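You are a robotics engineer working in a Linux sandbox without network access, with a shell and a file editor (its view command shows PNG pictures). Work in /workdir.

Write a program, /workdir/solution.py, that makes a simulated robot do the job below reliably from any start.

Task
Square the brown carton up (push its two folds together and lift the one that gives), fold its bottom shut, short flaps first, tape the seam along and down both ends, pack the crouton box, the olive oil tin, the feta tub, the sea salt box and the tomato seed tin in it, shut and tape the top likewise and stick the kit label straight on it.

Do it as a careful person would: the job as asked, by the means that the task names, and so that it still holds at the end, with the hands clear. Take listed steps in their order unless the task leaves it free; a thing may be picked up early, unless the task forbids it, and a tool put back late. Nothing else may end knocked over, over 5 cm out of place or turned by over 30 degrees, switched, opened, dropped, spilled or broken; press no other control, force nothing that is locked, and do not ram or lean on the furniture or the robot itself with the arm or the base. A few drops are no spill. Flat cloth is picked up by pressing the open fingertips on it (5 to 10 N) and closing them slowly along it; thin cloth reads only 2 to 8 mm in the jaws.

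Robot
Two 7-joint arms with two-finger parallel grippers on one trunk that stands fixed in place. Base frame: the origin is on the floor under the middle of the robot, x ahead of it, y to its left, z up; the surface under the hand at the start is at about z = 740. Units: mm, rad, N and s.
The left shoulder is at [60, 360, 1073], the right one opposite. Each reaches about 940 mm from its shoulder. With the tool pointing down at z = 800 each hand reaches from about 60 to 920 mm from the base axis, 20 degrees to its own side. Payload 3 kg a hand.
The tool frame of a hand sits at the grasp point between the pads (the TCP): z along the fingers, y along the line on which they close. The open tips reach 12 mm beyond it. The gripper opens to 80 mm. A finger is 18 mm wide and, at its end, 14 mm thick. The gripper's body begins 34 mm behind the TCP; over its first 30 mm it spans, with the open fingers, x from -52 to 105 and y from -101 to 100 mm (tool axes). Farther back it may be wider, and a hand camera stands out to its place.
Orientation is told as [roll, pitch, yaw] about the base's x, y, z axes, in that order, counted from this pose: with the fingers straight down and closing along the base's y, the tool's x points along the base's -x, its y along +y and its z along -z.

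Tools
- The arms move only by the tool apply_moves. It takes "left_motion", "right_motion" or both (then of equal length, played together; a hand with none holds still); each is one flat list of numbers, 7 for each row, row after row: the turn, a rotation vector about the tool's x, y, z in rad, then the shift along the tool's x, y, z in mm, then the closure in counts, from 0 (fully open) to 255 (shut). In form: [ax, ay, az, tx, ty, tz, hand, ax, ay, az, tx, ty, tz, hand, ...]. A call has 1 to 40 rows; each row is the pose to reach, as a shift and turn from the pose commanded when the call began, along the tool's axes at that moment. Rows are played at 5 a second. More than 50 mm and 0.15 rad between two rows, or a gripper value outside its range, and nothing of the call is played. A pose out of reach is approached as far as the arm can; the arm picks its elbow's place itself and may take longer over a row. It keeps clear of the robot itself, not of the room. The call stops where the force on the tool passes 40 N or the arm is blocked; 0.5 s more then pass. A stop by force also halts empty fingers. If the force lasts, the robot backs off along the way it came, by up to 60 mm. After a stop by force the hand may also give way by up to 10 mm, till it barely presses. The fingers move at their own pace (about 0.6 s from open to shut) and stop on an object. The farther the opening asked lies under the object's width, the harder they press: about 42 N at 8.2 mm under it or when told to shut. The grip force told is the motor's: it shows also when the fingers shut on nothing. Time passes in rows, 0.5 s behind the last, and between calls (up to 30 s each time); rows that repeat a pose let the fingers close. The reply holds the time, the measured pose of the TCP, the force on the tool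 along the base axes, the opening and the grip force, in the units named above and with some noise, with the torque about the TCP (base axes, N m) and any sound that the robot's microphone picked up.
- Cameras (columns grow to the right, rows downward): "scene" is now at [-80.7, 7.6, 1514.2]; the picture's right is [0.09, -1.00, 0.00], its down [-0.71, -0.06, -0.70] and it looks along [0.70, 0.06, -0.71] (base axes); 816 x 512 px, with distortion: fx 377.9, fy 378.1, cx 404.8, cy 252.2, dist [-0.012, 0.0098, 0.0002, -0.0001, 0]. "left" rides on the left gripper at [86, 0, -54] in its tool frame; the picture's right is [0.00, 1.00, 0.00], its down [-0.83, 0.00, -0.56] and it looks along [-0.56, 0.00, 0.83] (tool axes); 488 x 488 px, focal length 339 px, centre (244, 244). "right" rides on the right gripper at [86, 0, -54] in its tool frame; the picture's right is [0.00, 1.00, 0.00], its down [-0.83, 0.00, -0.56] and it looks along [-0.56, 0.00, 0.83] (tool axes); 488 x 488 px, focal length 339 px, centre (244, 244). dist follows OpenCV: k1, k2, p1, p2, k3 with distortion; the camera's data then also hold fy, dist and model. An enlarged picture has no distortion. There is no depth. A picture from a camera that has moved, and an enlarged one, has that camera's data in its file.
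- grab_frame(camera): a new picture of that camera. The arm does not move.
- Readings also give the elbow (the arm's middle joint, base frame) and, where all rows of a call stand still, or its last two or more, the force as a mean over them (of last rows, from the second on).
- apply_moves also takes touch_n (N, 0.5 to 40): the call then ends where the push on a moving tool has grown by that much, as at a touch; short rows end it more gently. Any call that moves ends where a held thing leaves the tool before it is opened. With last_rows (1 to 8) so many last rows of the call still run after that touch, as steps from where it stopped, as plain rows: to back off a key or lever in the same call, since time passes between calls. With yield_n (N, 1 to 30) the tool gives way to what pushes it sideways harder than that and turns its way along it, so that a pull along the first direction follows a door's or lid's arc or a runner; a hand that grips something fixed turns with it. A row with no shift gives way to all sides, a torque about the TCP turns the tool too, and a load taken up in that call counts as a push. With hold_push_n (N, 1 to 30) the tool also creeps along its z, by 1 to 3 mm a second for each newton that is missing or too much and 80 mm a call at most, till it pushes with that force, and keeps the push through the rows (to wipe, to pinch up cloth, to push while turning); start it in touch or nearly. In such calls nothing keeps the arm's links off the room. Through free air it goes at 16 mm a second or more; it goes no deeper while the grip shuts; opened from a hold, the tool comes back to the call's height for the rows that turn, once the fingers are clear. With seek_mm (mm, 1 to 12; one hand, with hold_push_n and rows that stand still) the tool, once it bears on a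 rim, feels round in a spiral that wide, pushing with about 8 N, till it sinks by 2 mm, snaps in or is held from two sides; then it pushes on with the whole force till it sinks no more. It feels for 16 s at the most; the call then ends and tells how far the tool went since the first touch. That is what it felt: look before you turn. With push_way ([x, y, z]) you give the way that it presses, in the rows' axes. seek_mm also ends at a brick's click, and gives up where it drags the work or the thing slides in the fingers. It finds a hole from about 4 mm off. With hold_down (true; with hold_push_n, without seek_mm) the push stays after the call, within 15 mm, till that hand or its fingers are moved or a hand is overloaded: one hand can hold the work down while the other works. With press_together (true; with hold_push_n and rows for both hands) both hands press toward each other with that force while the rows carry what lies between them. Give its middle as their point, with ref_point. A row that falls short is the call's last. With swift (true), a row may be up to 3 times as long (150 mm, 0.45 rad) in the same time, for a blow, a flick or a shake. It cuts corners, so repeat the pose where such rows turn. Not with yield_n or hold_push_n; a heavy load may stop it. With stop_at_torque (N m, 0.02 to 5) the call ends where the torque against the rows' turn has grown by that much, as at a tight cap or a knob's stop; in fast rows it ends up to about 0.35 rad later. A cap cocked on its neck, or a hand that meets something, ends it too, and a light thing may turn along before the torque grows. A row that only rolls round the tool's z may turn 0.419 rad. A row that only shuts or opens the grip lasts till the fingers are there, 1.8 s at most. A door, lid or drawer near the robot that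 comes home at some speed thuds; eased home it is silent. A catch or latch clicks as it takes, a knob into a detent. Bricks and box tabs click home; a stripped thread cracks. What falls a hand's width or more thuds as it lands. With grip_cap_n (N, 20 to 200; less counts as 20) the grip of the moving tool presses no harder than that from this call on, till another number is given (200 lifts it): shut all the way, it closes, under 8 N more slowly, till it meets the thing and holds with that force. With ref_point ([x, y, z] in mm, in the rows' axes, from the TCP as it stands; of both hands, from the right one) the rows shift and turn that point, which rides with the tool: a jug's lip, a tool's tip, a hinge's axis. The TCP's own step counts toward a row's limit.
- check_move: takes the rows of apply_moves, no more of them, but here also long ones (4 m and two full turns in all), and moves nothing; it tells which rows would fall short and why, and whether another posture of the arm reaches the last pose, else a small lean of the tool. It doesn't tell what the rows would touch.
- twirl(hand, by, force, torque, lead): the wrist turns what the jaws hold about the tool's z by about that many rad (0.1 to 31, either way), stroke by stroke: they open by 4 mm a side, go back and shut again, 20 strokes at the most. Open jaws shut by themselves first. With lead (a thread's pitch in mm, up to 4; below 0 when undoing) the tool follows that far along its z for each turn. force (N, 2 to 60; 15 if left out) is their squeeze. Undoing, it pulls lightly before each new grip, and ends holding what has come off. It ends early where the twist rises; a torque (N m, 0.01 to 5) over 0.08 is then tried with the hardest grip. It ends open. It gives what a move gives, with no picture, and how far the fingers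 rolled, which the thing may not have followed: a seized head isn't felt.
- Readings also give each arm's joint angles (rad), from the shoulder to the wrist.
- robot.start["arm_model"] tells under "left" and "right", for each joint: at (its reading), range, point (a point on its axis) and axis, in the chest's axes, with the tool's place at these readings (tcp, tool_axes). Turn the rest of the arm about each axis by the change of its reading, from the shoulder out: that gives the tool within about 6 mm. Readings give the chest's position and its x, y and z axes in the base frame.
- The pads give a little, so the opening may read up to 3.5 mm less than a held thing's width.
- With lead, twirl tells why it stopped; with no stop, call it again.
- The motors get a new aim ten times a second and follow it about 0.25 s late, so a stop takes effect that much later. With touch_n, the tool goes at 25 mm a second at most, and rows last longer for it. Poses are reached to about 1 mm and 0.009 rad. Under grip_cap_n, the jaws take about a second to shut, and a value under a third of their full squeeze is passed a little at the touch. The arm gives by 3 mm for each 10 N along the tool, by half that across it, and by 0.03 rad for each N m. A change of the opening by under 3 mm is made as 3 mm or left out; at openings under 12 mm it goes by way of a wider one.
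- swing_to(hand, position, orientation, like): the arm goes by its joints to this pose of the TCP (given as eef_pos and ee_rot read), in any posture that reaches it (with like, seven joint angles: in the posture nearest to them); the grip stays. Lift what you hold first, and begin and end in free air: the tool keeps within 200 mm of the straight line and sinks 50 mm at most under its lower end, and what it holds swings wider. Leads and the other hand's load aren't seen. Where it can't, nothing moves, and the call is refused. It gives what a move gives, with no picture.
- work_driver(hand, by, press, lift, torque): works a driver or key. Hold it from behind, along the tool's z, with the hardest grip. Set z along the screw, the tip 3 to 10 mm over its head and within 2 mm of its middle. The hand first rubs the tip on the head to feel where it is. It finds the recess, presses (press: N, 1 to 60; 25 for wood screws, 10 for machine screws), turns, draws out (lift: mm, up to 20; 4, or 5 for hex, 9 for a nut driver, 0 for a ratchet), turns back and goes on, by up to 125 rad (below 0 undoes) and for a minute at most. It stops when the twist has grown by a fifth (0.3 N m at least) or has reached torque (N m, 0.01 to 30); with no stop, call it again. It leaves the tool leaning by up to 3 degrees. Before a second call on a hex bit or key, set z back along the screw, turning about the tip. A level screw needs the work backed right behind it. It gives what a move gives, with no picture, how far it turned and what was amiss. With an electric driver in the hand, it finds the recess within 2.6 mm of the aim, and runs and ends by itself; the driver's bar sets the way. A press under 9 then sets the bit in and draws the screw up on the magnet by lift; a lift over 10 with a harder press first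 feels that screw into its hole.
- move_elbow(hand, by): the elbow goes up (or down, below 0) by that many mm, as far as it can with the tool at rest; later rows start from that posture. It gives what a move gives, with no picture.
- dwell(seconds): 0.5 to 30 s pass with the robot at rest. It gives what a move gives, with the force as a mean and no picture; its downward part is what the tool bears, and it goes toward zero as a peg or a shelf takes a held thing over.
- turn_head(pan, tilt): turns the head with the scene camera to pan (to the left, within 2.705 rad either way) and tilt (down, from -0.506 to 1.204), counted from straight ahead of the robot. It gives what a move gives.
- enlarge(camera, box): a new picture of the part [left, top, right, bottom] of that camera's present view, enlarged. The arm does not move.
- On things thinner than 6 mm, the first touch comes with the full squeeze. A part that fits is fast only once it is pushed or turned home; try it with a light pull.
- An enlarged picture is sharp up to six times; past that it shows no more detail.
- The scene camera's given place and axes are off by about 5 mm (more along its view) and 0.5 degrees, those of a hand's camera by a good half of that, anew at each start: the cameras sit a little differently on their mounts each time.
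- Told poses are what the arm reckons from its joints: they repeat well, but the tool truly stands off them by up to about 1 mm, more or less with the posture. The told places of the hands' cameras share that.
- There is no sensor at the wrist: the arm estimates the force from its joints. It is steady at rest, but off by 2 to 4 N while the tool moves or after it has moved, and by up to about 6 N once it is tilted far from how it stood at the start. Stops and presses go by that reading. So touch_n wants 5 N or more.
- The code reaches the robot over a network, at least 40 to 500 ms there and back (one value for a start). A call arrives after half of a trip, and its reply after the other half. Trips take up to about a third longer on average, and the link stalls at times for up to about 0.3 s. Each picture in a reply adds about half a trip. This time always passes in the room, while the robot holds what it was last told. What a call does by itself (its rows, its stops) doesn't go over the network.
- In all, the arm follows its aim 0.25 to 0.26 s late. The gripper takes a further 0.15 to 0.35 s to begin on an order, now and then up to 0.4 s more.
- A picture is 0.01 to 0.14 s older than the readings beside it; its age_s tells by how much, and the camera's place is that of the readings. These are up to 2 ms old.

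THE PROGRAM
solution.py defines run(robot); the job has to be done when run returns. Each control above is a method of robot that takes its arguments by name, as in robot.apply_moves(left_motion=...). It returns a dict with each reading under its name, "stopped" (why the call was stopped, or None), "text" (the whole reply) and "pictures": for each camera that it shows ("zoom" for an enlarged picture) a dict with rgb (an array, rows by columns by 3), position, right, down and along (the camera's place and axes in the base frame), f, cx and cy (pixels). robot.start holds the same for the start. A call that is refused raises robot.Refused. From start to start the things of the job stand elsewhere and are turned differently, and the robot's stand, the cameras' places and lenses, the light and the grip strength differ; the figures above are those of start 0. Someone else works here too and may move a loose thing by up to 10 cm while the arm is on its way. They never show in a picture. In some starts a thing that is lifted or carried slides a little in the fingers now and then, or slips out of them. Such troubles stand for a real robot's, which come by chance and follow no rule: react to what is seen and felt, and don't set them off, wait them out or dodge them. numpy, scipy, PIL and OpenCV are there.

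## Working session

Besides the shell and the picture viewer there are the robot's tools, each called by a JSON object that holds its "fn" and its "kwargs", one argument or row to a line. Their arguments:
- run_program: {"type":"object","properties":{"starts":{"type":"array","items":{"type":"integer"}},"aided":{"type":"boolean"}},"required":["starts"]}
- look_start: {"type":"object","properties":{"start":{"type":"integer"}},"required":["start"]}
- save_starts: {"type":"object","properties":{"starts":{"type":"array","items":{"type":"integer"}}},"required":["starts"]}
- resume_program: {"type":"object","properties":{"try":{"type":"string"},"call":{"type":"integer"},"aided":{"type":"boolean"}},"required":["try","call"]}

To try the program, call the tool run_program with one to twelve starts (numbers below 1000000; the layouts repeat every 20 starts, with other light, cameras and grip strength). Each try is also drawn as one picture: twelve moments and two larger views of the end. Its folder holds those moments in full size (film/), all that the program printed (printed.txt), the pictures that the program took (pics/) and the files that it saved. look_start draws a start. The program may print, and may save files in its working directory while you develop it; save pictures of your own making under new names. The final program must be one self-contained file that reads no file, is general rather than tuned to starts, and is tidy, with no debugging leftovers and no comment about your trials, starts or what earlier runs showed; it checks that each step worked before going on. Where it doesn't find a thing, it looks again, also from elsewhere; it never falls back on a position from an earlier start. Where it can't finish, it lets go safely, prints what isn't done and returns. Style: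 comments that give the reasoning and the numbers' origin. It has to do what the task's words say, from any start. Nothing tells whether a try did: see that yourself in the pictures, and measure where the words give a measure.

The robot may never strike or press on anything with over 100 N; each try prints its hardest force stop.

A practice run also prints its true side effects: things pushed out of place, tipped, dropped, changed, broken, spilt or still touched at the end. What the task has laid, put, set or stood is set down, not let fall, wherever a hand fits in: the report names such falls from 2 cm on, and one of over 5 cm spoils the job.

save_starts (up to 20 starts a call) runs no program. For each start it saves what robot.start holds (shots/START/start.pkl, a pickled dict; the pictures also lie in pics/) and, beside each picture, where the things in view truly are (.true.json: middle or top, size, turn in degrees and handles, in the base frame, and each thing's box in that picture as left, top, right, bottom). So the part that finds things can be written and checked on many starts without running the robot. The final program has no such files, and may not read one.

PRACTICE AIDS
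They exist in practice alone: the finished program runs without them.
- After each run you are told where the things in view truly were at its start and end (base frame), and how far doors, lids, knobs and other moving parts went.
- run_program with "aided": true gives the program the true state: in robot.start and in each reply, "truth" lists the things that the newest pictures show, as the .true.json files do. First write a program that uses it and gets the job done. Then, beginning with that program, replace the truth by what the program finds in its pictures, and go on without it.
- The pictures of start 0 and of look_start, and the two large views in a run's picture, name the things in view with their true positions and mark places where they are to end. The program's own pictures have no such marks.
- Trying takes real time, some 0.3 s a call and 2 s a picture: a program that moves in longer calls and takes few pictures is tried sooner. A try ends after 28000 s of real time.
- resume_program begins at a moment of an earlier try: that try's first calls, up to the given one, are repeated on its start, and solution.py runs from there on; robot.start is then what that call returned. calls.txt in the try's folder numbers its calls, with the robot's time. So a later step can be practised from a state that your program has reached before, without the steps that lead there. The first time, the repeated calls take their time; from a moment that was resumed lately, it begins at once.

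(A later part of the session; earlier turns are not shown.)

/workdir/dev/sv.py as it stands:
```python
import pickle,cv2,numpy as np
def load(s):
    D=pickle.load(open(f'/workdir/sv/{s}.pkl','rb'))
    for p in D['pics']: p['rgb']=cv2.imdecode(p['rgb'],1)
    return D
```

```bash
cd /workdir && cat src/50_job.py src/65_shut.py
```

```text
# ---------------------------------------------------------------------------------------------
# Keeping track of the table

def above(x, y, z, yaw=0, pitch=0, hand='left'):
    """A step with open jaws pointing down, told for the left hand and mirrored for the right."""
    return np.array([x, y * SIDE[hand], z], float), rz(yaw * SIDE[hand]) @ ry(pitch) @ DOWN, 80


STAND_BY = (380, 540, 1100)  # here a hand is out of the head's sight of the table
# Turning the hands between the pictures tells where the cameras sit on them.
FIRST_LOOKS = (STAND_BY, (430, 330, 1080), (450, 240, 1080, -60), (600, 260, 1080, -130), (520, 300, 1060, -50, 30),
               (560, 190, 1100, 0, -8))
FURTHER_LOOKS = ((450, 520, 1020, 0, 15), (620, 480, 1020, -50, 15), (420, 400, 1000, 50), (680, 330, 1050, -20, 20),
                 (340, 200, 1020, 0, 15))


class Job:
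    """The robot, and where the things were last seen."""

    def __init__(self, robot):
        self.arms = Arms(robot)
        self.eyes = Eyes(self.arms)
        self.room, self.seen = Room({}, 0), {}
        self.carton = self.clutter = self.tube_place = self.work_place = None
        self.gun_grip = None  # the right hand's pose in the axes of the gun, while it holds it

    def put(self, name, place):
        self.seen[name], self.room.things[name] = place, THINGS[name][1](place)

    def remove(self, name):
        self.room.things.pop(name, None)

    def blocks(self, *without):
        return self.room.without(*without).blocks() + ([self.carton.block()] if self.carton else [])

    def go(self, inside=False, **paths):
        """Take the hands, one after the other, to the first steps of their paths."""
        for hand, path in paths.items():
            self.arms.travel(hand, path, self.room.blocks() + self.carton.outline()[1] if inside else self.blocks())

    def stand_by(self, *hands):
        self.go(**{h: [above(*STAND_BY, hand=h)] for h in hands})

    def seek(self, name, views, reach=None):
        """Find a thing within reach of where it was, or anywhere."""
        find, _, size = THINGS[name]
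        area = WHOLE_TABLE if reach is None else near(THINGS[name][1](self.seen[name])[0].centre, size + reach)
        place = find(views, area, self.blocks(name))
        if place is not None:
            self.put(name, place)
        return place is not None

    def search(self, names, views=(), hands=HANDS):
        """Look from more and more places till the things are found."""
        views = list(views)
        for look in (None,) + FURTHER_LOOKS:
            if look:
                self.go(**{h: [above(*look, hand=h)] for h in hands})
                views += [self.eyes.hand(h) for h in hands]
            names = [name for name in names if not self.seek(name, views)]
            if not names:
                return
        raise Unfinished('cannot find the ' + ' or the '.join(names))

    def look(self, name, hands):
        """Look at a thing again from where the hands are; tells by how much it has moved."""
        old = THINGS[name][1](self.seen[name])
        views = [self.eyes.hand(h) for h in hands]
        if not self.seek(name, views, 15):
            views.append(self.eyes.scene(near(old[0].centre, THINGS[name][2] + 120)))
            if not self.seek(name, views, 120):
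                self.arms.nudge(FAST, **{h: Z * max(10, TABLE + 300 - self.arms.aim[h][0][2]) for h in hands})
                self.stand_by(*hands)
                self.search([name], self.overview(), hands)
                return np.inf
        return max(cdist(a.corners(), b.corners()).min(1).max() for a, b in zip(old, self.room.things[name]))

    def overview(self):
        return [self.eyes.scene((300, 1000, y - 200, y + 200), TABLE + 120) for y in (430, 0, -430)]

    def look_round(self):
        """Someone may have moved something; tells whether it is so."""
        self.stand_by(*HANDS)
        views, before = self.overview() + [self.eyes.hand(h) for h in HANDS], dict(self.room.things)
        for name in before:
            old = self.seen[name]
            if self.seek(name, views, 15) or self.seek(name, views, 120):
                if cdist(before[name][0].corners(), self.room.things[name][0].corners()).min(1).max() < 9:
                    self.put(name, old)  # that came from closer pictures
        return any(norm(before[name][0].centre - self.room.things[name][0].centre) > 0 for name in before)

    def look_at_carton(self, guess, spread, hands=HANDS):
        """Measure the carton anew, with the hands over its ends."""
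        self.carton = guess
        self.go(**{h: [guess.view_from(SIDE[h])] for h in hands})
        views = [self.eyes.hand(h) for h in hands] + [self.eyes.scene(near(guess.xy, 190), guess.origin[2] + FLAP)]
        self.carton, quality = find_carton(views, guess, self.room.blocks(), spread)
        c = self.carton; note('carton', _f(c.xy), _f([c.yaw, c.skew], 1), _f(c.flaps), 'q%.2f' % quality, true_carton())  # DEV
        return self.carton


def survey(job):
    """Look at the table from all sides, calibrate the cameras and find everything."""
    arms, eyes = job.arms, job.eyes
    arms.move(FAST, **{h: [(np.r_[arms.aim[h][0][:2] - (30, 0), STAND_BY[2]], arms.aim[h][1], 80),
                           above(*STAND_BY, hand=h)] for h in HANDS})
    eyes.aim_head()
    views = job.overview()
    for look in FIRST_LOOKS:
        arms.move(FAST, **{h: [above(*look, hand=h)] for h in HANDS})
        views += [eyes.hand(h) for h in HANDS]
    eyes.mounts, eyes.tints = calibrate(views), tints(views)
    for v in views:
        v.tint(eyes.tints[v.camera])
    job.seek('leaflet', views)  # only an obstacle, which need not be there
    job.search([name for name in THINGS if name != 'leaflet'], views)
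    job.room.front = find_front(views, job.blocks())
    job.clutter = find_clutter(views, job.blocks(), job.room.front)


# ---------------------------------------------------------------------------------------------
# Shutting and taping

def fold_flaps(job):
    """Fold the short flaps, then the long ones over them.

    A long flap jams on the short ones' side edges unless these are right down, and all spring back.
    So each hand holds a short flap down with one finger while its jaws bend the near long flap over.
    """
    arms, c = job.arms, job.carton

    def both(*pose, **more):
        return [c.straddle(SIDE[h], *pose, **more) for h in HANDS]

    def edge(hand, opening, roll, **more):
        return c.straddle(SIDE[hand], 89.5, 22.5, opening, roll, **more)

    job.go(**{h: c.folding(SIDE[h]) for h in HANDS})
    arms.jaws(rest=0, cap=200, left=24, right=24)
    arms.move(25, **pair([both(0, 35, 24, gap=35)]))
    arms.move(**pair([both(0, 35, 24, gap=6)] + [both(a, 35, 24) for a in range(0, 26, 5)]))
    arms.jaws(left=7, right=7)
    arms.move(**pair([both(a, np.interp(a, (25, 70, 89.5), (35, 19, 22.5)), 7) for a in np.linspace(30, 89.5, 13)]))
    arms.jaws(left=0, right=0)
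    note('fold grip', arms.opening('left'), arms.opening('right'), true_carton())  # DEV
    arms.move(**pair([both(89.5, 22.5, 0, roll) for roll in np.linspace(0, 38, 11)]))
    # The long flap now holds the short ones. The left hand takes it higher up and bends it further.
    arms.jaws(left=12)
    arms.move(left=[edge('left', 12, 34, up=up) for up in (5, 12, 25, 42)])
    arms.jaws(left=0)
    arms.jaws(right=12)
    arms.move(right=[edge('right', 12, 34, up=up) for up in (5, 12, 25)] + [edge('right', 20, 34, up=25, out=50)])
    arms.move(left=[edge('left', 0, roll, up=42) for roll in (40, 45, 50, 54)])
    # The right hand takes the flap over, shuts it, and pins the carton down against the next push.
    arms.nudge(25, right=c.frame @ (0, -20, 70))
    job.go(right=[shifted(c.push(-1, 53, 30), 75 * Z), c.push(-1, 53), c.push(-1, 90)])
    arms.move(25, right=[c.push(-1, 53, 25)])
    arms.move(right=[c.push(-1, 53, gap) for gap in (8, 4, 0)])
    arms.jaws(left=22)
    arms.move(left=[edge('left', 22, 54, up=42, out=50)])
    arms.move(right=[c.push(-1, a) for a in range(55, 91, 5)] + [c.push(-1, 90, gap) for gap in (-3, -6)])
    arms.nudge(25, left=c.frame @ (0, 20, 70))
    job.go(left=[shifted(c.push(1, 0, 20), 70 * Z), c.push(1, 0), c.push(1, 90)])
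    arms.move(25, left=[c.push(1, 0, 20)])
    arms.move(left=[c.push(1, 0, 6)] + [c.push(1, a) for a in range(0, 91, 5)] + [c.push(1, 90, -3)])
    note('folded', _f(arms.force('left')), '|', _f(arms.force('right')), true_carton())  # DEV
    arms.move(**pair([[c.push(SIDE[h], a) for h in HANDS] for a in range(88, 29, -5)]))
    arms.move(25, **{h: [shifted(c.push(SIDE[h], 30, 15), c.frame @ (0, SIDE[h] * 40, 80))] for h in HANDS})


def shut(job):
    """Creased to 90 degrees, the long flaps spring back half way; that keeps the short ones down."""
    fold_flaps(job)
    c = job.carton
    job.look_at_carton(Carton(c.xy, c.yaw, c.bottom_up, 0, (45, 45, 85, 85)), (7, 4, 1, 7))


def take_gun(job):
    arms = job.arms

    def grip():
        return shifted(placed(GUN_GRIP, *job.seen['tape gun']), 0, 42)

    for _ in range(5):
        job.go(right=[shifted(back(grip(), 70), 60 * Z), grip()])
        if job.look('tape gun', ['right']) > 25:
            continue
        arms.move(25, right=[back(grip(), 70), back(grip(), 30)])
        if not arms.move(touch=10, right=[grip()]):
            arms.jaws(cap=200, right=0)
            if abs(arms.opening('right') - 22) < 4:
                job.remove('tape gun')
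                job.gun_grip, p, r = GUN_GRIP, GUN_GRIP[0], GUN_GRIP[1]
                arms.load['right'] = np.c_[(GUN_BALLS[:, :3] - p) @ r, GUN_BALLS[:, 3]]
                arms.nudge(right=30 * Z)
                arms.nudge(25, right=80 * Z)
                return
            arms.jaws(right=42)
        arms.move(25, right=[back(grip(), 70)])
    raise Unfinished('cannot pick up the tape gun')


def put_gun_back(job):
    arms, home = job.arms, job.seen['tape gun']
    step = placed(job.gun_grip, *home)
    job.go(right=[shifted(step, 110 * Z), step])
    arms.move(25, right=[shifted(step, 14 * Z)])
    arms.move(CREEP, right=[shifted(step, Z)])
    let_go(arms, 'right', 42)
    job.gun_grip = None
    job.put('tape gun', home)
    arms.move(25, right=[back(arms.aim['right'], 60), shifted(back(arms.aim['right'], 60), 60 * Z)])


def lay_tape(job):
    """Run the gun up the right end, along the seam and down the left end, and cut the tape."""
    arms, c = job.arms, job.carton
    along = c.frame @ Y

    def gun(y, height, angle):
        return placed(job.gun_grip, *c.gun(y, height, angle))

    def roller():
        """Where the roller is aimed: along the seam, and above the top."""
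        p, r, _ = arms.aim['right']
        return ((p - r @ job.gun_grip[1].T @ job.gun_grip[0] - c.origin) @ c.frame - 7.5 * Z)[1:]

    def tell(tag):  # DEV
        note(tag, _f(roller(), 1), 'F', _f(arms.force('right') @ c.frame), '|', _f(arms.force('left') @ c.frame), arms.heard)  # DEV

    # The left hand shuts both flaps with its open jaws, which leave the tape's lane free.
    job.go(right=[gun(*way) for way in TAPE_WAY])
    _VIEWS or 0; job.eyes.hand('right'); job.eyes.hand('left'); job.eyes.scene(near(c.xy, 250), 1100)  # DEV
    holds = [c.fingers_on(1, 0, 105, height, 64, 50) for height in (100, 55, 0)]
    job.go(left=holds)
    arms.move(20, left=holds[1:2])
    arms.move(7, left=holds[2:])
    arms.settle(9, left=holds[2])
    tell('held')  # DEV
    arms.move(right=[gun(-150, -45, 5)])
    arms.move(CREEP, right=[gun(-141, -45, 5)])
    free = {'right': arms.force('right')}
    if not arms.press(6, 20, free, right=along):
        raise Unfinished('the roller does not meet the carton')
    wall = roller()[0]
    tell('wall')  # DEV
    arms.move(6, right=[gun(wall, -3, 5)] + [gun(-END - (-END - wall) * cos(a), -3 + 12.5 * sin(a), 5) for a in (20, 45, 70, 90)]
              + [gun(-105, 9.5, 5)])
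    tell('corner')  # DEV
    arms.press(7, 8, free, right=-Z)
    top = roller()[1]
    tell('top')  # DEV
    arms.move(right=[gun(-20, top, 5)])
    # 100 mm of tape hold the flaps down.
    arms.nudge(6, left=12 * Z)
    arms.nudge(FAST, left=c.frame @ (0, 110, 110))
    job.stand_by('left')
    arms.move(right=[gun(112, top, 5)])
    tell('end')  # DEV
    # To roll down the end the gun must trail far over, and the left hand must hold the carton again.
    arms.move(right=[gun(112, 24, 5)] + [gun(112, 24, angle) for angle in np.linspace(5, -58, 9)])
    holds = [c.fingers_on(1, 45, -50, height, 17) for height in (70, 0)]
    job.go(left=holds)
    arms.move(20, left=[shifted(holds[1], 10 * Z)])
    arms.move(CREEP, left=[shifted(holds[1], 3 * Z)])
    arms.press(18, 14, left=-Z)
    tell('held')  # DEV
    # Pressed on while it rounds this corner, the roller would hook behind it.
    arms.move(5, right=[gun(118, 14, -58)] + [gun(END + 16 * sin(a), 16 * cos(a), -58) for a in (0, 30, 60, 90)]
              + [gun(END + 16, -12, -58)])
    if not arms.press(7, 16, right=-along):
        raise Unfinished('the roller does not meet the carton')
    wall = roller()[0]
    tell('wall')  # DEV
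    arms.move(6, right=[gun(wall, -66, -58)])
    tell('down')  # DEV
    for angle in range(-52, -25, 4):  # tipped up, the gun sets its blade on the tape
        arms.move(right=[gun(wall, -66, angle)])
        if 'snap' in arms.heard:
            break
    tell(angle)  # DEV
    arms.move(right=[gun(150, -60, angle), gun(175, -30, angle)])
    arms.nudge(25, left=100 * Z, right=c.frame @ (0, 0, 70))
    job.stand_by('left')


def tape(job):
    take_gun(job)
    lay_tape(job)
    put_gun_back(job)
    c = job.carton
    job.look_at_carton(Carton(c.xy, c.yaw, c.bottom_up, c.skew, (90, 90, 90, 90)), (7, 4, 1, 3))


def shut_bottom(job):
    stand_square(job)
    shut(job)


def tape_bottom(job):
    tape(job)


def shut_top(job):
    job.look_at_carton(job.carton, (5, 3, 1, 4))
    shut(job)


def tape_top(job):
    tape(job)
```

```bash
cd /workdir && cat src/55_goods.py src/60_erect.py src/70_pack.py src/75_label.py src/90_run.py
```

```text
# ---------------------------------------------------------------------------------------------
# Handling the goods

CARRY_LEVEL = TABLE + 270  # the goods then pass over the open flaps
GENTLE = 20  # the lightest grip there is; the goods are light cartons and tubs


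def drag(arms, force, **paths):
    """Press on a thing with the fingertips and draw it along: they hold better than the table does."""
    arms.move(25, **{h: [shifted(p[0], 14 * Z)] for h, p in paths.items()})
    arms.move(CREEP, **{h: [shifted(p[0], 4 * Z)] for h, p in paths.items()})
    if arms.press(force, 16, **{h: -Z for h in paths}):
        arms.move(**{h: [shifted(s, arms.aim[h][0] - p[0][0]) for s in p] for h, p in paths.items()})
    arms.nudge(**{h: 12 * Z for h in paths})
    arms.nudge(FAST, **{h: 90 * Z for h in paths})


def gap_to(blocks, *steps):
    points = np.concatenate([hand_points(s) for s in steps])
    return min(box.distance(points).min() for box in blocks)


def hand_for(box):
    return 'left' if box.centre[1] > -60 else 'right'


def easiest(hand, options, blocks):
    """Of several paths, the one with most room for the hand and most freedom for the arm."""
    def worth(path):
        return min(gap_to(blocks, *path), 14) + 25 * min(margin([(hand, [shifted(path[0], 70 * Z)] + path)]), 0.4)

    return max(options, key=worth)


def draw_out(job, name):
    """Slide one of the goods to where the hand has room to grasp it."""
    box, hand = job.seen[name], hand_for(job.seen[name])
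    goal = job.room.without(name).for_good(box, np.r_[job.clutter, skin(job.carton.block()) if job.carton else job.clutter],
                                           sliding=True)
    by = np.r_[goal[:2] - box.centre[:2], 0]
    presses = [(box.at((0, 0, box.half[2] + 12)), rz(yaw) @ DOWN, 12) for yaw in range(-180, 180, 15)]
    path = easiest(hand, [[p, shifted(p, by)] for p in presses], job.blocks(name))
    job.go(**{hand: [shifted(path[0], 70 * Z)] + path})
    if job.look(name, [hand]) < 12:
        box = job.seen[name]
        drag(job.arms, 6, **{hand: [shifted(p, box.at((0, 0, box.half[2] + 12)) - path[0][0]) for p in path]})
        job.put(name, Box(box.centre + by, box.axes, 2 * box.half))


def pick(job, name):
    """Take one of the goods from the table. Returns the hand, and the thing's block in its tool axes."""
    arms = job.arms
    for _ in range(7):
        hand = hand_for(job.seen[name])

        def grasps():
            return [[grasp(job.seen[name], turned)] for turned in (0, 180)]

        step = easiest(hand, grasps(), job.blocks(name))[0]
        if gap_to(job.blocks(name), step) < 7:
            draw_out(job, name)
            continue
        job.go(**{hand: [shifted(step, 70 * Z), step]})
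        arms.jaws(rest=0, cap=200, **{hand: step[2]})
        if job.look(name, [hand]) > 25:
            continue
        box, step = job.seen[name], min(grasps(), key=lambda g: distance(g[0], step)[1])[0]
        if gap_to(job.blocks(name), step) < 4:
            continue
        arms.move(25, **{hand: [shifted(step, 45 * Z), shifted(step, 24 * Z)]})
        if not arms.move(touch=10, **{hand: [step]}):
            arms.jaws(cap=GENTLE, **{hand: 0})
            if abs(arms.opening(hand) + 1.5 - 2 * box.half[1]) < 5:
                p, r = arms.pose(hand)
                job.remove(name)
                arms.load[hand] = np.array([[0, 0, 14, norm(box.half)]])
                arms.move(**{hand: [shifted(step, 20 * Z, 0)]})
                arms.nudge(FAST, **{hand: Z * (TABLE + 170 - step[0][2])})
                return hand, Box((box.centre - p) @ r * (1, 0, 1), r.T @ box.axes, 2 * box.half)
            arms.jaws(**{hand: step[2]})
        arms.nudge(25, **{hand: 70 * Z})
    raise Unfinished(f'cannot pick up the {name}')


def let_go(arms, hand, opening):
    arms.jaws(**{hand: opening})
    arms.load[hand] = NO_LOAD


def set_aside(job, name, zone):
    """Put one of the goods down where it is out of the way of the work."""
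    arms = job.arms
    hand, held = pick(job, name)
    size = 2 * held.half
    goal = job.room.for_good(job.seen[name], np.r_[job.clutter, zone])
    box = standing(goal, goal[2], size)
    step = easiest(hand, [[grasp(box, turned)] for turned in (0, 180)], job.blocks())[0]
    job.go(**{hand: [shifted(step, 70 * Z, 0), step]})
    arms.move(25, **{hand: [shifted(step, 15 * Z, 0)]})
    arms.move(CREEP, touch=8, **{hand: [shifted(step, 0, 0)]})
    let_go(arms, hand, step[2])
    arms.nudge(25, **{hand: 70 * Z})
    job.put(name, box)


# ---------------------------------------------------------------------------------------------
# Squaring the carton up

def make_room(job):
    """Choose the places of the whole job, clear them, and slide the flat carton to the first one."""
    flat, room = job.seen['flat carton'], job.room.without('flat carton')
    squaring = room.for_squaring(flat)
    room = room.without(*squaring.hinder)
    _, before, after = room.for_turning()
    tube = room.without(*before.hinder, *after.hinder).for_tube(before.place)
    job.tube_place, job.work_place = tube.place, before.place
    choices = squaring, before, after, tube
    note('plan', *[f'[{_f(c.place)}] {c.cost:.0f} {c.hinder or ""}' for c in choices], 'flat', _f(flat))  # DEV
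    for name in GOODS:
        if any(name in c.hinder for c in choices):
            set_aside(job, name, np.concatenate([c.zone for c in choices]))
    if norm(squaring.place - flat) > 0:
        def presses(place):
            return [placed(((0, s * 110, TABLE + 24), leaning(s, 0), FOLD_OPENING), np.r_[place[:2], 0], rz(place[2]))
                    for s in (1, -1)]

        job.go(**pair([[shifted(s, 90 * Z) for s in presses(flat)], presses(flat), presses(squaring.place)]))
        if job.look('flat carton', HANDS) < 15:
            drag(job.arms, 7, **pair([presses(p) for p in np.linspace(job.seen['flat carton'], squaring.place, 5)]))
            job.put('flat carton', squaring.place)


def open_tube(job):
    """Push the folds together till the tube is at its stop, and hold it by its short walls."""
    arms, flat = job.arms, job.seen['flat carton']
    arms.move(25, **pair([folds(flat, 2, 8, 60), folds(flat, 2, 8, 12)]))
    arms.move(CREEP, **pair([folds(flat, 2, 8), folds(flat, 2)]))
    try:
        arms.move(**pair([folds(flat, angle) for angle in np.linspace(2, 30, 12)]))
    except Stopped:
        return False
    arms.move(**pair([folds(flat, angle) for angle in np.linspace(34, 126, 24)]))
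    middle = np.r_[flat[:2], TABLE + 175] + rz(flat[2]) @ (0, 50, 0)
    arms.move(**pair([tube_grip(middle, rz(flat[2]), 8)]))
    free = {h: arms.force(h) for h in HANDS}
    arms.move(CREEP, **pair([tube_grip(middle, rz(flat[2]), -4)]))
    note('tube grip', [_f((arms.force(h) - free[h]) @ rz(flat[2])) for h in HANDS])  # DEV
    return True


def square_up(job):
    """Open the flat carton and stand it on its top flaps."""
    arms = job.arms
    for _ in range(5):
        make_room(job)
        flat, (*xy, yaw) = job.seen['flat carton'], job.tube_place
        job.go(**pair([folds(flat, 2, 8, 110)] + [folds(flat, angle) for angle in (2, 55, 90, 126)]
                      + tube_turn(xy, yaw) + tube_release(xy, yaw)))
        moved = job.look('flat carton', HANDS)
        note('flat', _f(job.seen['flat carton'], 1), 'moved %.1f' % moved, true_carton())  # DEV
        if moved > 9:
            continue
        if open_tube(job):
            break
        arms.move(**pair([folds(flat, 2, 8, 5), folds(flat, 2, 8, 110)]))
    else:
        raise Unfinished('the carton does not open')
    job.remove('flat carton')
    arms.nudge(**{h: 60 * Z for h in HANDS})
    arms.move(15, **pair(tube_turn(xy, yaw)))
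    stood, *away = tube_release(xy, yaw)
    arms.move(20, rest=0, **pair([[shifted(s, 14 * Z) for s in stood]]))
    arms.move(CREEP, **pair([stood]))
    arms.move(**pair(away[:2]))
    arms.move(FAST, **pair(away[2:]))
    # Let go, the tube springs back to about 103 degrees.
    job.carton = Carton(xy, yaw - 43, True, 13)


def carry_square(job, goal):
    """Take the carton by its short flaps, pull it square and set it down at the goal."""
    arms, c = job.arms, job.carton

    def grips(carton, opening, up=0):
        return [carton.short_flap_grip(SIDE[h], opening, up) for h in HANDS]

    now = np.r_[c.xy, c.yaw, c.skew]
    way = [Carton(x[:2], x[2], c.bottom_up, x[3]) for x in np.linspace(now, np.r_[goal, 0], 8)]
    job.go(**pair([grips(c, 48, 60), grips(c, 48), grips(way[-1], 48)]))
    arms.jaws(rest=0, cap=200, left=48, right=48)
    arms.move(20, **pair([grips(c, 48)]))
    arms.jaws(left=0, right=0)
    if all(1 < arms.opening(h) < 6 for h in HANDS):
        arms.move(**pair([grips(there, 0, 9) for there in way]))
        arms.move(CREEP, **pair([grips(way[-1], 0)]))
        job.carton = way[-1]
    arms.jaws(left=40, right=40)
    arms.nudge(25, left=60 * Z, right=60 * Z)


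def stand_square(job):
    for _ in range(4):
        c = job.look_at_carton(job.carton, (10, 5, 5, 4))
        if abs(c.skew) < 2.5 and norm((np.r_[c.xy, c.yaw] - job.work_place) * (1, 1, 2)) < 12:
            return
        carry_square(job, job.work_place)
    raise Unfinished('the carton does not stay square')


# ---------------------------------------------------------------------------------------------
# Turning the carton upright and packing it

def turn_upright(job):
    arms, c = job.arms, job.carton
    job.look_round()
    height, before, after = job.room.for_turning(np.array([[*c.xy, c.yaw]]))
    note('turn', height, *[f'[{_f(c.place)}] {c.cost:.0f} {c.hinder or ""}' for c in (before, after)])  # DEV
    for name in GOODS:
        if name in before.hinder | after.hinder:
            set_aside(job, name, np.r_[before.zone, after.zone])
    goal = Carton(after.place[:2], after.place[2], False, -c.skew)

    def grip(gap, up=0):
        return wall_grip(np.r_[c.xy, height + up], c.yaw, 0, gap)

    job.go(**pair([grip(18, 130)] + turn_over(c, goal, height)))
    arms.move(25, **pair([grip(18, 35)]))
    arms.move(**pair([grip(12), grip(6)]))
    free = {h: arms.force(h) for h in HANDS}
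    arms.move(CREEP, **pair([grip(-3.3)]))
    note('wall grip', [_f((arms.force(h) - free[h]) @ c.frame) for h in HANDS])  # DEV
    *way, stood = turn_over(c, goal, height)
    arms.move(18, **pair(way + [[shifted(s, 35 * Z) for s in stood]]))
    arms.move(**pair([[shifted(s, 8 * Z) for s in stood]]))
    arms.move(CREEP, **pair([stood]))
    apart = {h: SIDE[h] * goal.frame @ Y for h in HANDS}
    arms.nudge(6, **{h: 18 * apart[h] for h in HANDS})
    arms.nudge(25, **{h: 130 * Z + 20 * apart[h] for h in HANDS})
    job.look_at_carton(goal, (7, 4, 1, 4))


FLOOR = TABLE + 2 * CARD  # on the short flaps; between them the floor is one layer lower
LOWEST = TABLE + 44  # with the grasp point any lower, the wrist would sit on the open flaps


def push_to_end(job, hand, end, box):
    """The hand is too long to reach the ends; but jaws that open behind a thing push it there."""
    arms, c = job.arms, job.carton
    width, over = 2 * box.half[1], FLOOR + 2 * box.half[2] + 20
    arms.move(**{hand: [c.inside(end * 20, over, width + 12, end * 9)]})
    arms.jaws(cap=200, **{hand: 0})
    arms.move(6, **{hand: [c.inside(-end * 26, over, 0, -end * 10)]})
    note('behind', arms.move(touch=9, **{hand: [c.inside(-end * 26, LOWEST, 0, -end * 10)]}), _f(arms.force(hand) @ c.frame))  # DEV
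    last = end * (LONG / 2 - 4 - width - 54)  # a finger's outer face is 54 from the middle of the open jaws
    arms.move(6, **{hand: [c.inside(0, LOWEST, 0)] + [c.inside(last * u, LOWEST, 80 * u) for u in np.linspace(0, 1, 12)]})
    note('pushed', _f(arms.force(hand) @ c.frame))  # DEV
    arms.move(6, **{hand: [c.inside(0, LOWEST + 5, 60)]})


def put_in(job, name, end, floor):
    """Put one of the goods in the middle, on what lies there, and push it to an end if one is given."""
    arms, c = job.arms, job.carton
    hand, held = pick(job, name)
    level = max(LOWEST, floor + held.centre[2] + held.half[2])
    job.go(True, **{hand: [c.inside(0, CARRY_LEVEL, 0), c.inside(0, level, 0)]})
    arms.move(25, **{hand: [c.inside(0, TABLE + 180, 0)]})
    touched = arms.move(touch=9, **{hand: [c.inside(0, level + 20, 0), c.inside(end * 20, level + 8, 0, end * 9)]})
    arms.move(CREEP, **{hand: [c.inside(end * 20, level, 0, end * 9)]})
    note(name, touched, 'level %.1f' % level, _f(arms.force(hand) @ c.frame), _f(arms.joints(hand), 1))  # DEV
    let_go(arms, hand, 2 * held.half[1] + 12)
    if end:
        push_to_end(job, hand, end, held)
    arms.move(20, **{hand: [c.inside(0, z, arms.aim[hand][2]) for z in (level + 30, CARRY_LEVEL)]})
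    job.look_at_carton(c, (4, 2, 0.5, 3), [hand])
    t = _P.truth[name]; note('   true', _f((np.array(t['centre']) - c.origin * (1, 1, 0)) @ c.frame), round(t['yaw'] - c.yaw), t['tilt'])  # DEV


def pack(job):
    """The two long things go to the ends; the other three are stacked between them, 90 mm high."""
    floor = FLOOR - CARD
    for name, end in zip(GOODS, (1, -1, 0, 0, 0)):
        put_in(job, name, end, FLOOR if end else floor)
        floor += 0 if end else GOODS[name][0][2]
        job.stand_by(*[h for h in HANDS if abs(job.arms.aim[h][0][1]) < 400 and name in list(GOODS)[3:]])


# ---------------------------------------------------------------------------------------------
# The label

def take_label(job):
    arms = job.arms

    def grip(away=0, up=0):
        label = job.seen['kit label']
        return shifted(label_grip(label, 28), rz(label[2]) @ (-away, 0, up))

    for _ in range(5):
        job.go(left=[grip(60, 90), grip(25), grip(), grip(-10, 130)])
        if job.look('kit label', ['left']) > 25:
            continue
        arms.move(20, left=[grip(28, 25), grip(28, 8)])
        arms.move(5, left=[grip(28), grip()])
        arms.jaws(cap=200, left=0)
        arms.move(6, left=[shifted(grip(-away, up), 0, 0) for away, up in ((0, 20), (10, 60), (10, 130))])
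        arms.load['left'] = np.array([[0, 0, 40, 42], [0, 0, 85, 42.0]])
        return
    raise Unfinished('cannot pick up the label')


def stick_label(job):
    arms, c = job.arms, job.carton
    job.stand_by('right')
    take_label(job)
    job.go(left=[c.label(0, 50), c.label(0), c.label(85.5, away=40)])
    arms.move(left=[c.label(0, 8)])
    arms.move(5, left=[c.label(0, -1), c.label(55, -1), c.label(85.5, -0.5)])
    note('laid', _f(arms.force('left') @ c.frame), arms.heard)  # DEV
    # The glue also sticks to the lower finger, so the right hand holds the label down while that leaves.
    holds = [c.fingers_on(-1, -42, -42, height, 30, 42) for height in (70, 0)]
    job.go(right=holds)
    arms.move(20, right=[shifted(holds[1], 10 * Z)])
    arms.move(CREEP, right=[shifted(holds[1], 3 * Z)])
    arms.press(8, 10, right=-Z)
    let_go(arms, 'left', 12)
    arms.move(5, left=[c.label(85.5, 0, 12, 40)])
    arms.nudge(FAST, left=c.frame @ (0, 80, 100))
    job.stand_by('left')
    arms.nudge(right=20 * Z)
    for y in (-43, -14, 14, 43):
        arms.move(20, right=[c.fingers_on(-1, -42, y, height, 30) for height in (25, 10)])
        arms.move(CREEP, right=[c.fingers_on(-1, -42, y, 2, 30)])
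        arms.press(8, 8, right=-Z)
        arms.nudge(right=22 * Z)
    arms.nudge(FAST, right=80 * Z)
    job.look_at_carton(c, (4, 2, 0.5, 2))
    t = _P.truth['kit label']; note('   true', _f((np.array(t['centre']) - c.origin) @ c.frame), round(t['yaw'] - c.yaw), t['tilt'])  # DEV
    job.stand_by(*HANDS)


STAGES = ((survey, 'finding the things'), (square_up, 'squaring the carton'), (shut_bottom, 'folding the bottom'),
          (tape_bottom, 'taping the bottom'), (turn_upright, 'turning the carton upright'), (pack, 'packing'),
          (shut_top, 'folding the top'), (tape_top, 'taping the top'), (stick_label, 'sticking on the label'))
```

{"fn": "resume_program", "kwargs": {
  "try": "065_start0",
  "call": 67,
  "aided": true
}}

```text
start 0: the program ran to its end; ended at 229 s after 60 calls; force stops 0; side effects: kit carton front bottom is still touched; picture: runs/066_start0/film.png
truly, at the start (base frame, mm): brown carton middle [610.0, 75.0, 742.0], turned -96.0 degrees; crouton box middle [492.0, 321.0, 760.0], turned -22.0 degrees; brown carton inside top [565.0, 80.0, 828.0], turned -96.0 degrees; olive oil tin middle [587.0, 469.0, 756.0], turned -142.0 degrees; feta tub middle [619.0, 351.0, 758.0], turned -16.0 degrees; sea salt box middle [459.0, 484.0, 756.0], turned -13.0 degrees; tomato seed tin middle [615.0, -459.0, 751.0], turned -80.0 degrees; kit label middle [745.0, 386.0, 815.0], turned -123.0 degrees; brown carton back bottom flap middle [499.0, -84.0, 752.0], turned to 0.0 degrees (shut 90.0, open 0.0); brown carton right bottom flap middle [499.0, -120.0, 745.0], turned to -0.0 degrees (shut 90.0, open 0.0); brown carton back wall middle [592.0, -94.0, 752.0], turned to 178.0 degrees (shut 90.0, open 0.0);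 brown carton front bottom flap middle [516.0, 85.0, 742.0], turned to 0.0 degrees (shut 90.0, open 0.0); brown carton left bottom flap middle [524.0, 119.0, 749.0], turned to 0.0 degrees (shut 90.0, open 0.0); folded green t-shirt middle [566.0, 685.0, 771.0], turned -89.0 degrees; brown carton left wall middle [613.0, 110.0, 749.0], turned to 2.0 degrees (shut 90.0, open 0.0); brown carton back top flap middle [686.0, -103.0, 752.0], turned to 0.0 degrees (shut 90.0, open 0.0)
truly, at the end (base frame, mm): brown carton middle [531.0, -7.0, 877.0], turned -69.0 degrees; crouton box middle [492.0, 321.0, 760.0], turned -22.0 degrees; brown carton inside top [612.0, 24.0, 921.0], turned -69.0 degrees; olive oil tin middle [587.0, 469.0, 756.0], turned -142.0 degrees; feta tub middle [619.0, 351.0, 758.0], turned -16.0 degrees; sea salt box middle [459.0, 484.0, 756.0], turned -13.0 degrees; tomato seed tin middle [615.0, -459.0, 751.0], turned -80.0 degrees; kit label middle [745.0, 386.0, 815.0], turned -123.0 degrees; brown carton left bottom flap middle [584.0, 100.0, 926.0], turned to 86.8 degrees (shut 90.0, open 0.0); brown carton left wall middle [568.0, 140.0, 877.0], turned to 90.9 degrees (shut 90.0, open 0.0); brown carton front bottom flap middle [563.0, 6.0, 953.0], turned to 53.2 degrees (shut 90.0, open 0.0); brown carton right bottom flap middle [639.0, -48.0, 925.0], turned to 88.2 degrees (shut 90.0, open 0.0); brown carton back bottom flap middle [693.0, 58.0, 970.0], turned to -0.1 degrees (shut 90.0, open 0.0); brown carton right wall middle [655.0, -88.0, 877.0], turned to 90.9 degrees (shut 90.0, open 0.0); brown carton left top flap middle [568.0, 139.0, 787.0], turned to 0.0 degrees (shut 90.0, open 0.0); brown carton back wall middle [692.0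, 58.0, 876.0], turned to 89.1 degrees (shut 90.0, open 0.0)
truly, parts that move: brown carton back bottom flap turns from 90 (shut) to 0 (open) degrees: 0 at the start, -0.1 to 0 on the way, -0.1 at the end; brown carton right bottom flap turns from 90 (shut) to 0 (open) degrees: -0 at the start, -0 to 98.7 on the way, 88.2 at the end; brown carton back wall turns from 90 (shut) to 0 (open) degrees: 178 at the start, 45 to 178 on the way, 89.1 at the end; brown carton front bottom flap turns from 90 (shut) to 0 (open) degrees: 0 at the start, -0.4 to 53.2 on the way, 53.2 at the end; brown carton left bottom flap turns from 90 (shut) to 0 (open) degrees: 0 at the start, 0 to 101.6 on the way, 86.8 at the end; brown carton left wall turns from 90 (shut) to 0 (open) degrees: 2 at the start, 2 to 135 on the way, 90.9 at the end; brown carton back top flap turns from 90 (shut) to 0 (open) degrees: 0 at the start, 0 to 0.2 on the way, 0.2 at the end; brown carton left top flap turns from 90 (shut) to 0 (open) degrees: 0 at the start, 0 to 0 on the way, 0 at the end
carton 554 22 1.1 11.5 -0 -0 -0 0 q0.69 TRUE C 469 2 876 y-89 t90 bw=78 lw=102 rw=102
carton 611 21 20.5 -0.5 -0 0 0 1 q0.65 TRUE C 528 -10 876 y-70 t90 bw=90 lw=90 rw=90
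fold grip 3.4 3.4 TRUE C 530 -9 876 y-69 t90 bw=90 ftf=-1 lbf=81 lw=88 rbf=76 rw=88
FAILED in shut_bottom call 126 Stopped('no posture of the right arm fits') ['shut_bottom:1939', 'shut:1815', 'fold_flaps:1798', 'go:1472', 'travel:468']
calls 127 refused 0 t 229.2
```

```bash
cd /workdir && cat dev/harness.py && cat dev/v0.py && tail -12 runs/066_start0/log.txt | cut -c1-260
```

```text
# ======== dev harness ========
import pickle as _pk, zlib as _z, base64 as _b64, sys as _sys, types as _ty, io as _io, traceback as _tb, time as _tm
class _Proxy:
    def __init__(s, robot, calls):
        s._r, s.calls, s.start, s.Refused, s.truth, s.refused = robot, calls, robot.start, robot.Refused, {}, 0
        s.note(robot.start); s.log = open('log.txt', 'w')
    def note(s, r):
        T = r.get('truth') or []
        if isinstance(T, dict): T = T.get('things', T)
        s.new = {t['name']: t for t in T}; s.truth.update(s.new)
    def __getattr__(s, name):
        f = getattr(s._r, name)
        def g(**kw):
            try: r = f(**kw)
            except s.Refused as e:
                s.refused += 1; s.calls += REFUSED_COUNTS; print('refused', name, str(e)[:100], file=s.log); raise
            s.calls += 1; s.note(r)
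            fr = _sys._getframe(1); chain = []
            while fr and fr.f_code.co_name != 'run': chain.append(fr.f_code.co_name); fr = fr.f_back
            t = f"{s.calls} {'<'.join(c for c in chain if c[0] != '<')} "
            if 'left_eef_pos' in r and name != 'grab_frame':
                t += f"t{r['time']} " + ' '.join(f"{h[0]}:{_f(r[h+'_eef_pos'])} F {_f(r[h+'_ft_force'])} o{r[h+'_opening']:.0f}" for h in HANDS)
            t += ' '.join(' ' + l for l in r.get('text', '').split('\n') if l.startswith('heard') or 'fall short' in l) + (' STOP ' + r['stopped'][:110] if r.get('stopped') else '')
            print(t, file=s.log, flush=True)
            return r
        return g
REFUSED_COUNTS = 0
def _f(v, d=0): return ' '.join(f'%.{d}f' % x for x in v)
def true_carton():
    T = _P.truth; t = T.get('brown carton')
    if not t: return ''
    a = {''.join(w[0] for w in n.split()[2:]): round(v['now']) for n, v in T.items() if 'now' in v and abs(v['now']) > 0.5}
    return f"TRUE C {_f(t['centre'])} y{t['yaw']:.0f} t{t['tilt']} " + ' '.join(f'{k}={v}' for k, v in sorted(a.items()))
def note(*a):
    print(*a); print('#', *a, file=_P.log, flush=True)
def film(name, P, r=200):
    c = _J.eyes.wide; u = c.project(np.array(P, float)); k = r * c.f / norm(np.array(P) - c.eye)
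    p = _P.enlarge(camera='scene', box=[int(v) for v in np.r_[np.clip(u - k * np.array([1.6, 1]), 0, c.size), np.clip(u + k * np.array([1.6, 1]), 0, c.size)]])
    cv2.imwrite(f'f{_P.calls:04d}_{name}.png', p['pictures']['zoom']['rgb'][..., ::-1])
_mod = _ty.ModuleType('sol'); _sys.modules['sol'] = _mod
for _n, _c in list(globals().items()):
    if isinstance(_c, type) and _c.__module__ == __name__: _c.__module__ = 'sol'; setattr(_mod, _n, _c)
class _Pickler(_pk.Pickler):
    def persistent_id(s, o):
        if isinstance(o, _Proxy): return 'robot'
        if isinstance(o, dict) and 'pictures' in o: return 'reading'
        if isinstance(o, np.ndarray) and o.size > 100000: return 'none'
class _Unpickler(_pk.Unpickler):
    def persistent_load(s, k): return {'robot': _P, 'reading': _P.start, 'none': None}[k]
_VIEWS = []; _view = Eyes.view; _STAGE = ['']
def _saving(self, picture, camera):
    v = _view(self, picture, camera)
    _VIEWS.append(dict(rgb=cv2.imencode('.png', v.rgb[..., ::-1])[1], f=v.f, cx=v.centre[0], cy=v.centre[1], position=v.told[0], right=v.told[1][:, 0], down=v.told[1][:, 1], along=v.told[1][:, 2], tag=camera,
                       screen=cv2.imencode('.png', v.screen.astype(np.uint8))[1], call=_P.calls, stage=_STAGE[0], truth=dict(_P.truth), new=list(_P.new), poses={h: (*self.arms.pose(h), self.arms.opening(h)) for h in HANDS},
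                       carton=_J.carton and dict(_J.carton.__dict__)))
    return v
Eyes.view = _saving
def run(robot):
    global _P, _J
    st = _pk.loads(_z.decompress(_b64.b64decode(STATE))) if STATE else None
    _P = _Proxy(robot, st['calls'] if st else 0)
    _J = job = _Unpickler(_io.BytesIO(st['job'])).load() if st else Job(_P)
    names = [s.__name__ for s, _ in STAGES]
    if st: _P.truth.update(st['truth'])
    try:
        for i, (stage, _) in enumerate(STAGES):
            if st and i < names.index(st['stage']): continue
            _STAGE[0] = stage.__name__
            f = _io.BytesIO(); _Pickler(f).dump(job)
            _pk.dump(dict(calls=_P.calls, stage=stage.__name__, job=f.getvalue(), truth=_P.truth), open(f'ck_{stage.__name__}.pkl', 'wb'))
            if stage.__name__ == UNTIL: break
            print('#####', stage.__name__, file=_P.log, flush=True)
            globals()[stage.__name__](job)
        else: print('ALL DONE')
    except Exception as e:
        note('FAILED in', _STAGE[0], 'call', _P.calls, repr(e)[:300], [f'{f.name}:{f.lineno}' for f in _tb.extract_tb(e.__traceback__)[1:]])
        try: film('fail', [550, -30, 850], 330)
        except Exception: pass
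    finally:
        _pk.dump(dict(views=_VIEWS, mounts=job.eyes.mounts, tints=job.eyes.tints), open('views.pkl', 'wb'))
        print('calls', _P.calls, 'refused', _P.refused, 't', job.arms.reading['time'])
import sys,time,pickle,glob,numpy as np,cv2
sys.path.insert(0,'/workdir/dev')
from sv import load
def src(*names):
    G={'__name__':'sol'}
    for n in names or ['']:
        for f in sorted(glob.glob(f'/workdir/src/{n}*.py')): exec(compile(open(f).read(),f,'exec'),G)
    return G
TR=pickle.load(open('/workdir/sv/truths.pkl','rb'))
def unpack(G,p):
    p=dict(p); p['rgb']=cv2.imdecode(p['rgb'],1); v=G['View'](p,p['tag']); v.screen=cv2.imdecode(p['screen'],0).astype(np.float32); v.info=p; return v
def views(G,s,cal=True):
    P=load(s)['pics'][1:]; E=pickle.load(open('/workdir/sv/cal.pkl','rb'))[s]
    V=[G['View'](p,p['tag'] if p['tag'] in ('left','right') else 'scene') for p in P]
    for v in V:
        v.mount(E[v.camera])
        if v.camera!='scene': v.screen[335:,:125]=1; v.screen[335:,363:]=1
    t=G['tints'](V); G['TINT']=t
    return [v.tint(t[v.camera]) for v in V]
def flat_truth(T):
    t=T['brown carton']; a=np.radians(t['yaw']); return np.array(t['centre'][:2])+85*np.array([np.cos(a),np.sin(a)]),t['yaw']+90
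def crop(v,P,edges=None,r=60,out=190,col=(255,255,0),more=None):
    uv=v.project(P); k=r*v.f/np.linalg.norm(P-v.eye); z=out/(2*k)
    M=np.array([[z,0,out/2-z*(uv[0]-.5)-.5],[0,z,out/2-z*(uv[1]-.5)-.5]]); im=cv2.warpAffine(masked(v),M,(out,out),flags=cv2.INTER_CUBIC)
    for E,c in ((edges,col),(more,(255,0,255))):
        if E is not None:
            for e in E:
                p=e[0]+(e[1]-e[0])*np.linspace(0,1,max(2,int(np.linalg.norm(e[1]-e[0])*out/r/16)))[:,None]
                for u in (v.project(p)-uv)*z+out/2-.5: cv2.circle(im,(int(round(u[0]*8)),int(round(u[1]*8))),6,c,-1,cv2.LINE_AA,3)
    return im
def masked(v):
    im=v.rgb[...,::-1].copy(); m=v.screen.astype(np.uint8); im[cv2.dilate(m,np.ones((3,3)))>m]=(0,0,255); return im
def sheet(rows,f='/tmp/a.png'):
    w=max(sum(t.shape[1] for t in r) for r in rows)
    cv2.imwrite(f,np.vstack([np.pad(np.hstack(r),((0,0),(0,w-np.hstack(r).shape[1]),(0,0))) for r in rows]))
def fitw(im,h): return cv2.resize(im,(im.shape[1]*h//im.shape[0],h),interpolation=cv2.INTER_AREA)
118 move<jaws<fold_flaps<shut<shut_bottom t211.7 l:494 88 943 F -1 3 13 o3 r:568 -107 944 F -0 -2 8 o3
# fold grip 3.4 3.4 TRUE C 530 -9 876 y-69 t90 bw=90 ftf=-1 lbf=81 lw=88 rbf=76 rw=88
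119 move<fold_flaps<shut<shut_bottom t214.8 l:502 92 940 F -3 2 9 o3 r:575 -104 941 F -0 -1 7 o3
120 move<jaws<fold_flaps<shut<shut_bottom t216.8 l:502 92 943 F 1 2 10 o12 r:575 -104 941 F -3 -1 7 o3
121 move<fold_flaps<shut<shut_bottom t218.8 l:523 100 973 F 0 3 2 o12 r:574 -103 941 F -3 1 7 o3
122 move<jaws<fold_flaps<shut<shut_bottom t220.5 l:523 100 973 F 0 4 2 o3 r:574 -103 941 F -5 0 8 o3
123 move<jaws<fold_flaps<shut<shut_bottom t223.1 l:523 100 974 F 1 4 3 o3 r:574 -103 943 F -3 0 4 o12
124 move<fold_flaps<shut<shut_bottom t225.7 l:522 100 973 F 0 4 4 o3 r:604 -147 959 F -2 3 0 o20
125 move<fold_flaps<shut<shut_bottom t227.8 l:535 105 960 F -0 4 7 o3 r:604 -146 959 F -2 3 0 o20
126 move<nudge<fold_flaps<shut<shut_bottom t229.2 l:535 105 960 F -0 4 7 o3 r:611 -165 1029 F -2 2 -1 o20
# FAILED in shut_bottom call 126 Stopped('no posture of the right arm fits') ['shut_bottom:1939', 'shut:1815', 'fold_flaps:1798', 'go:1472', 'travel:468']
127 film 
```

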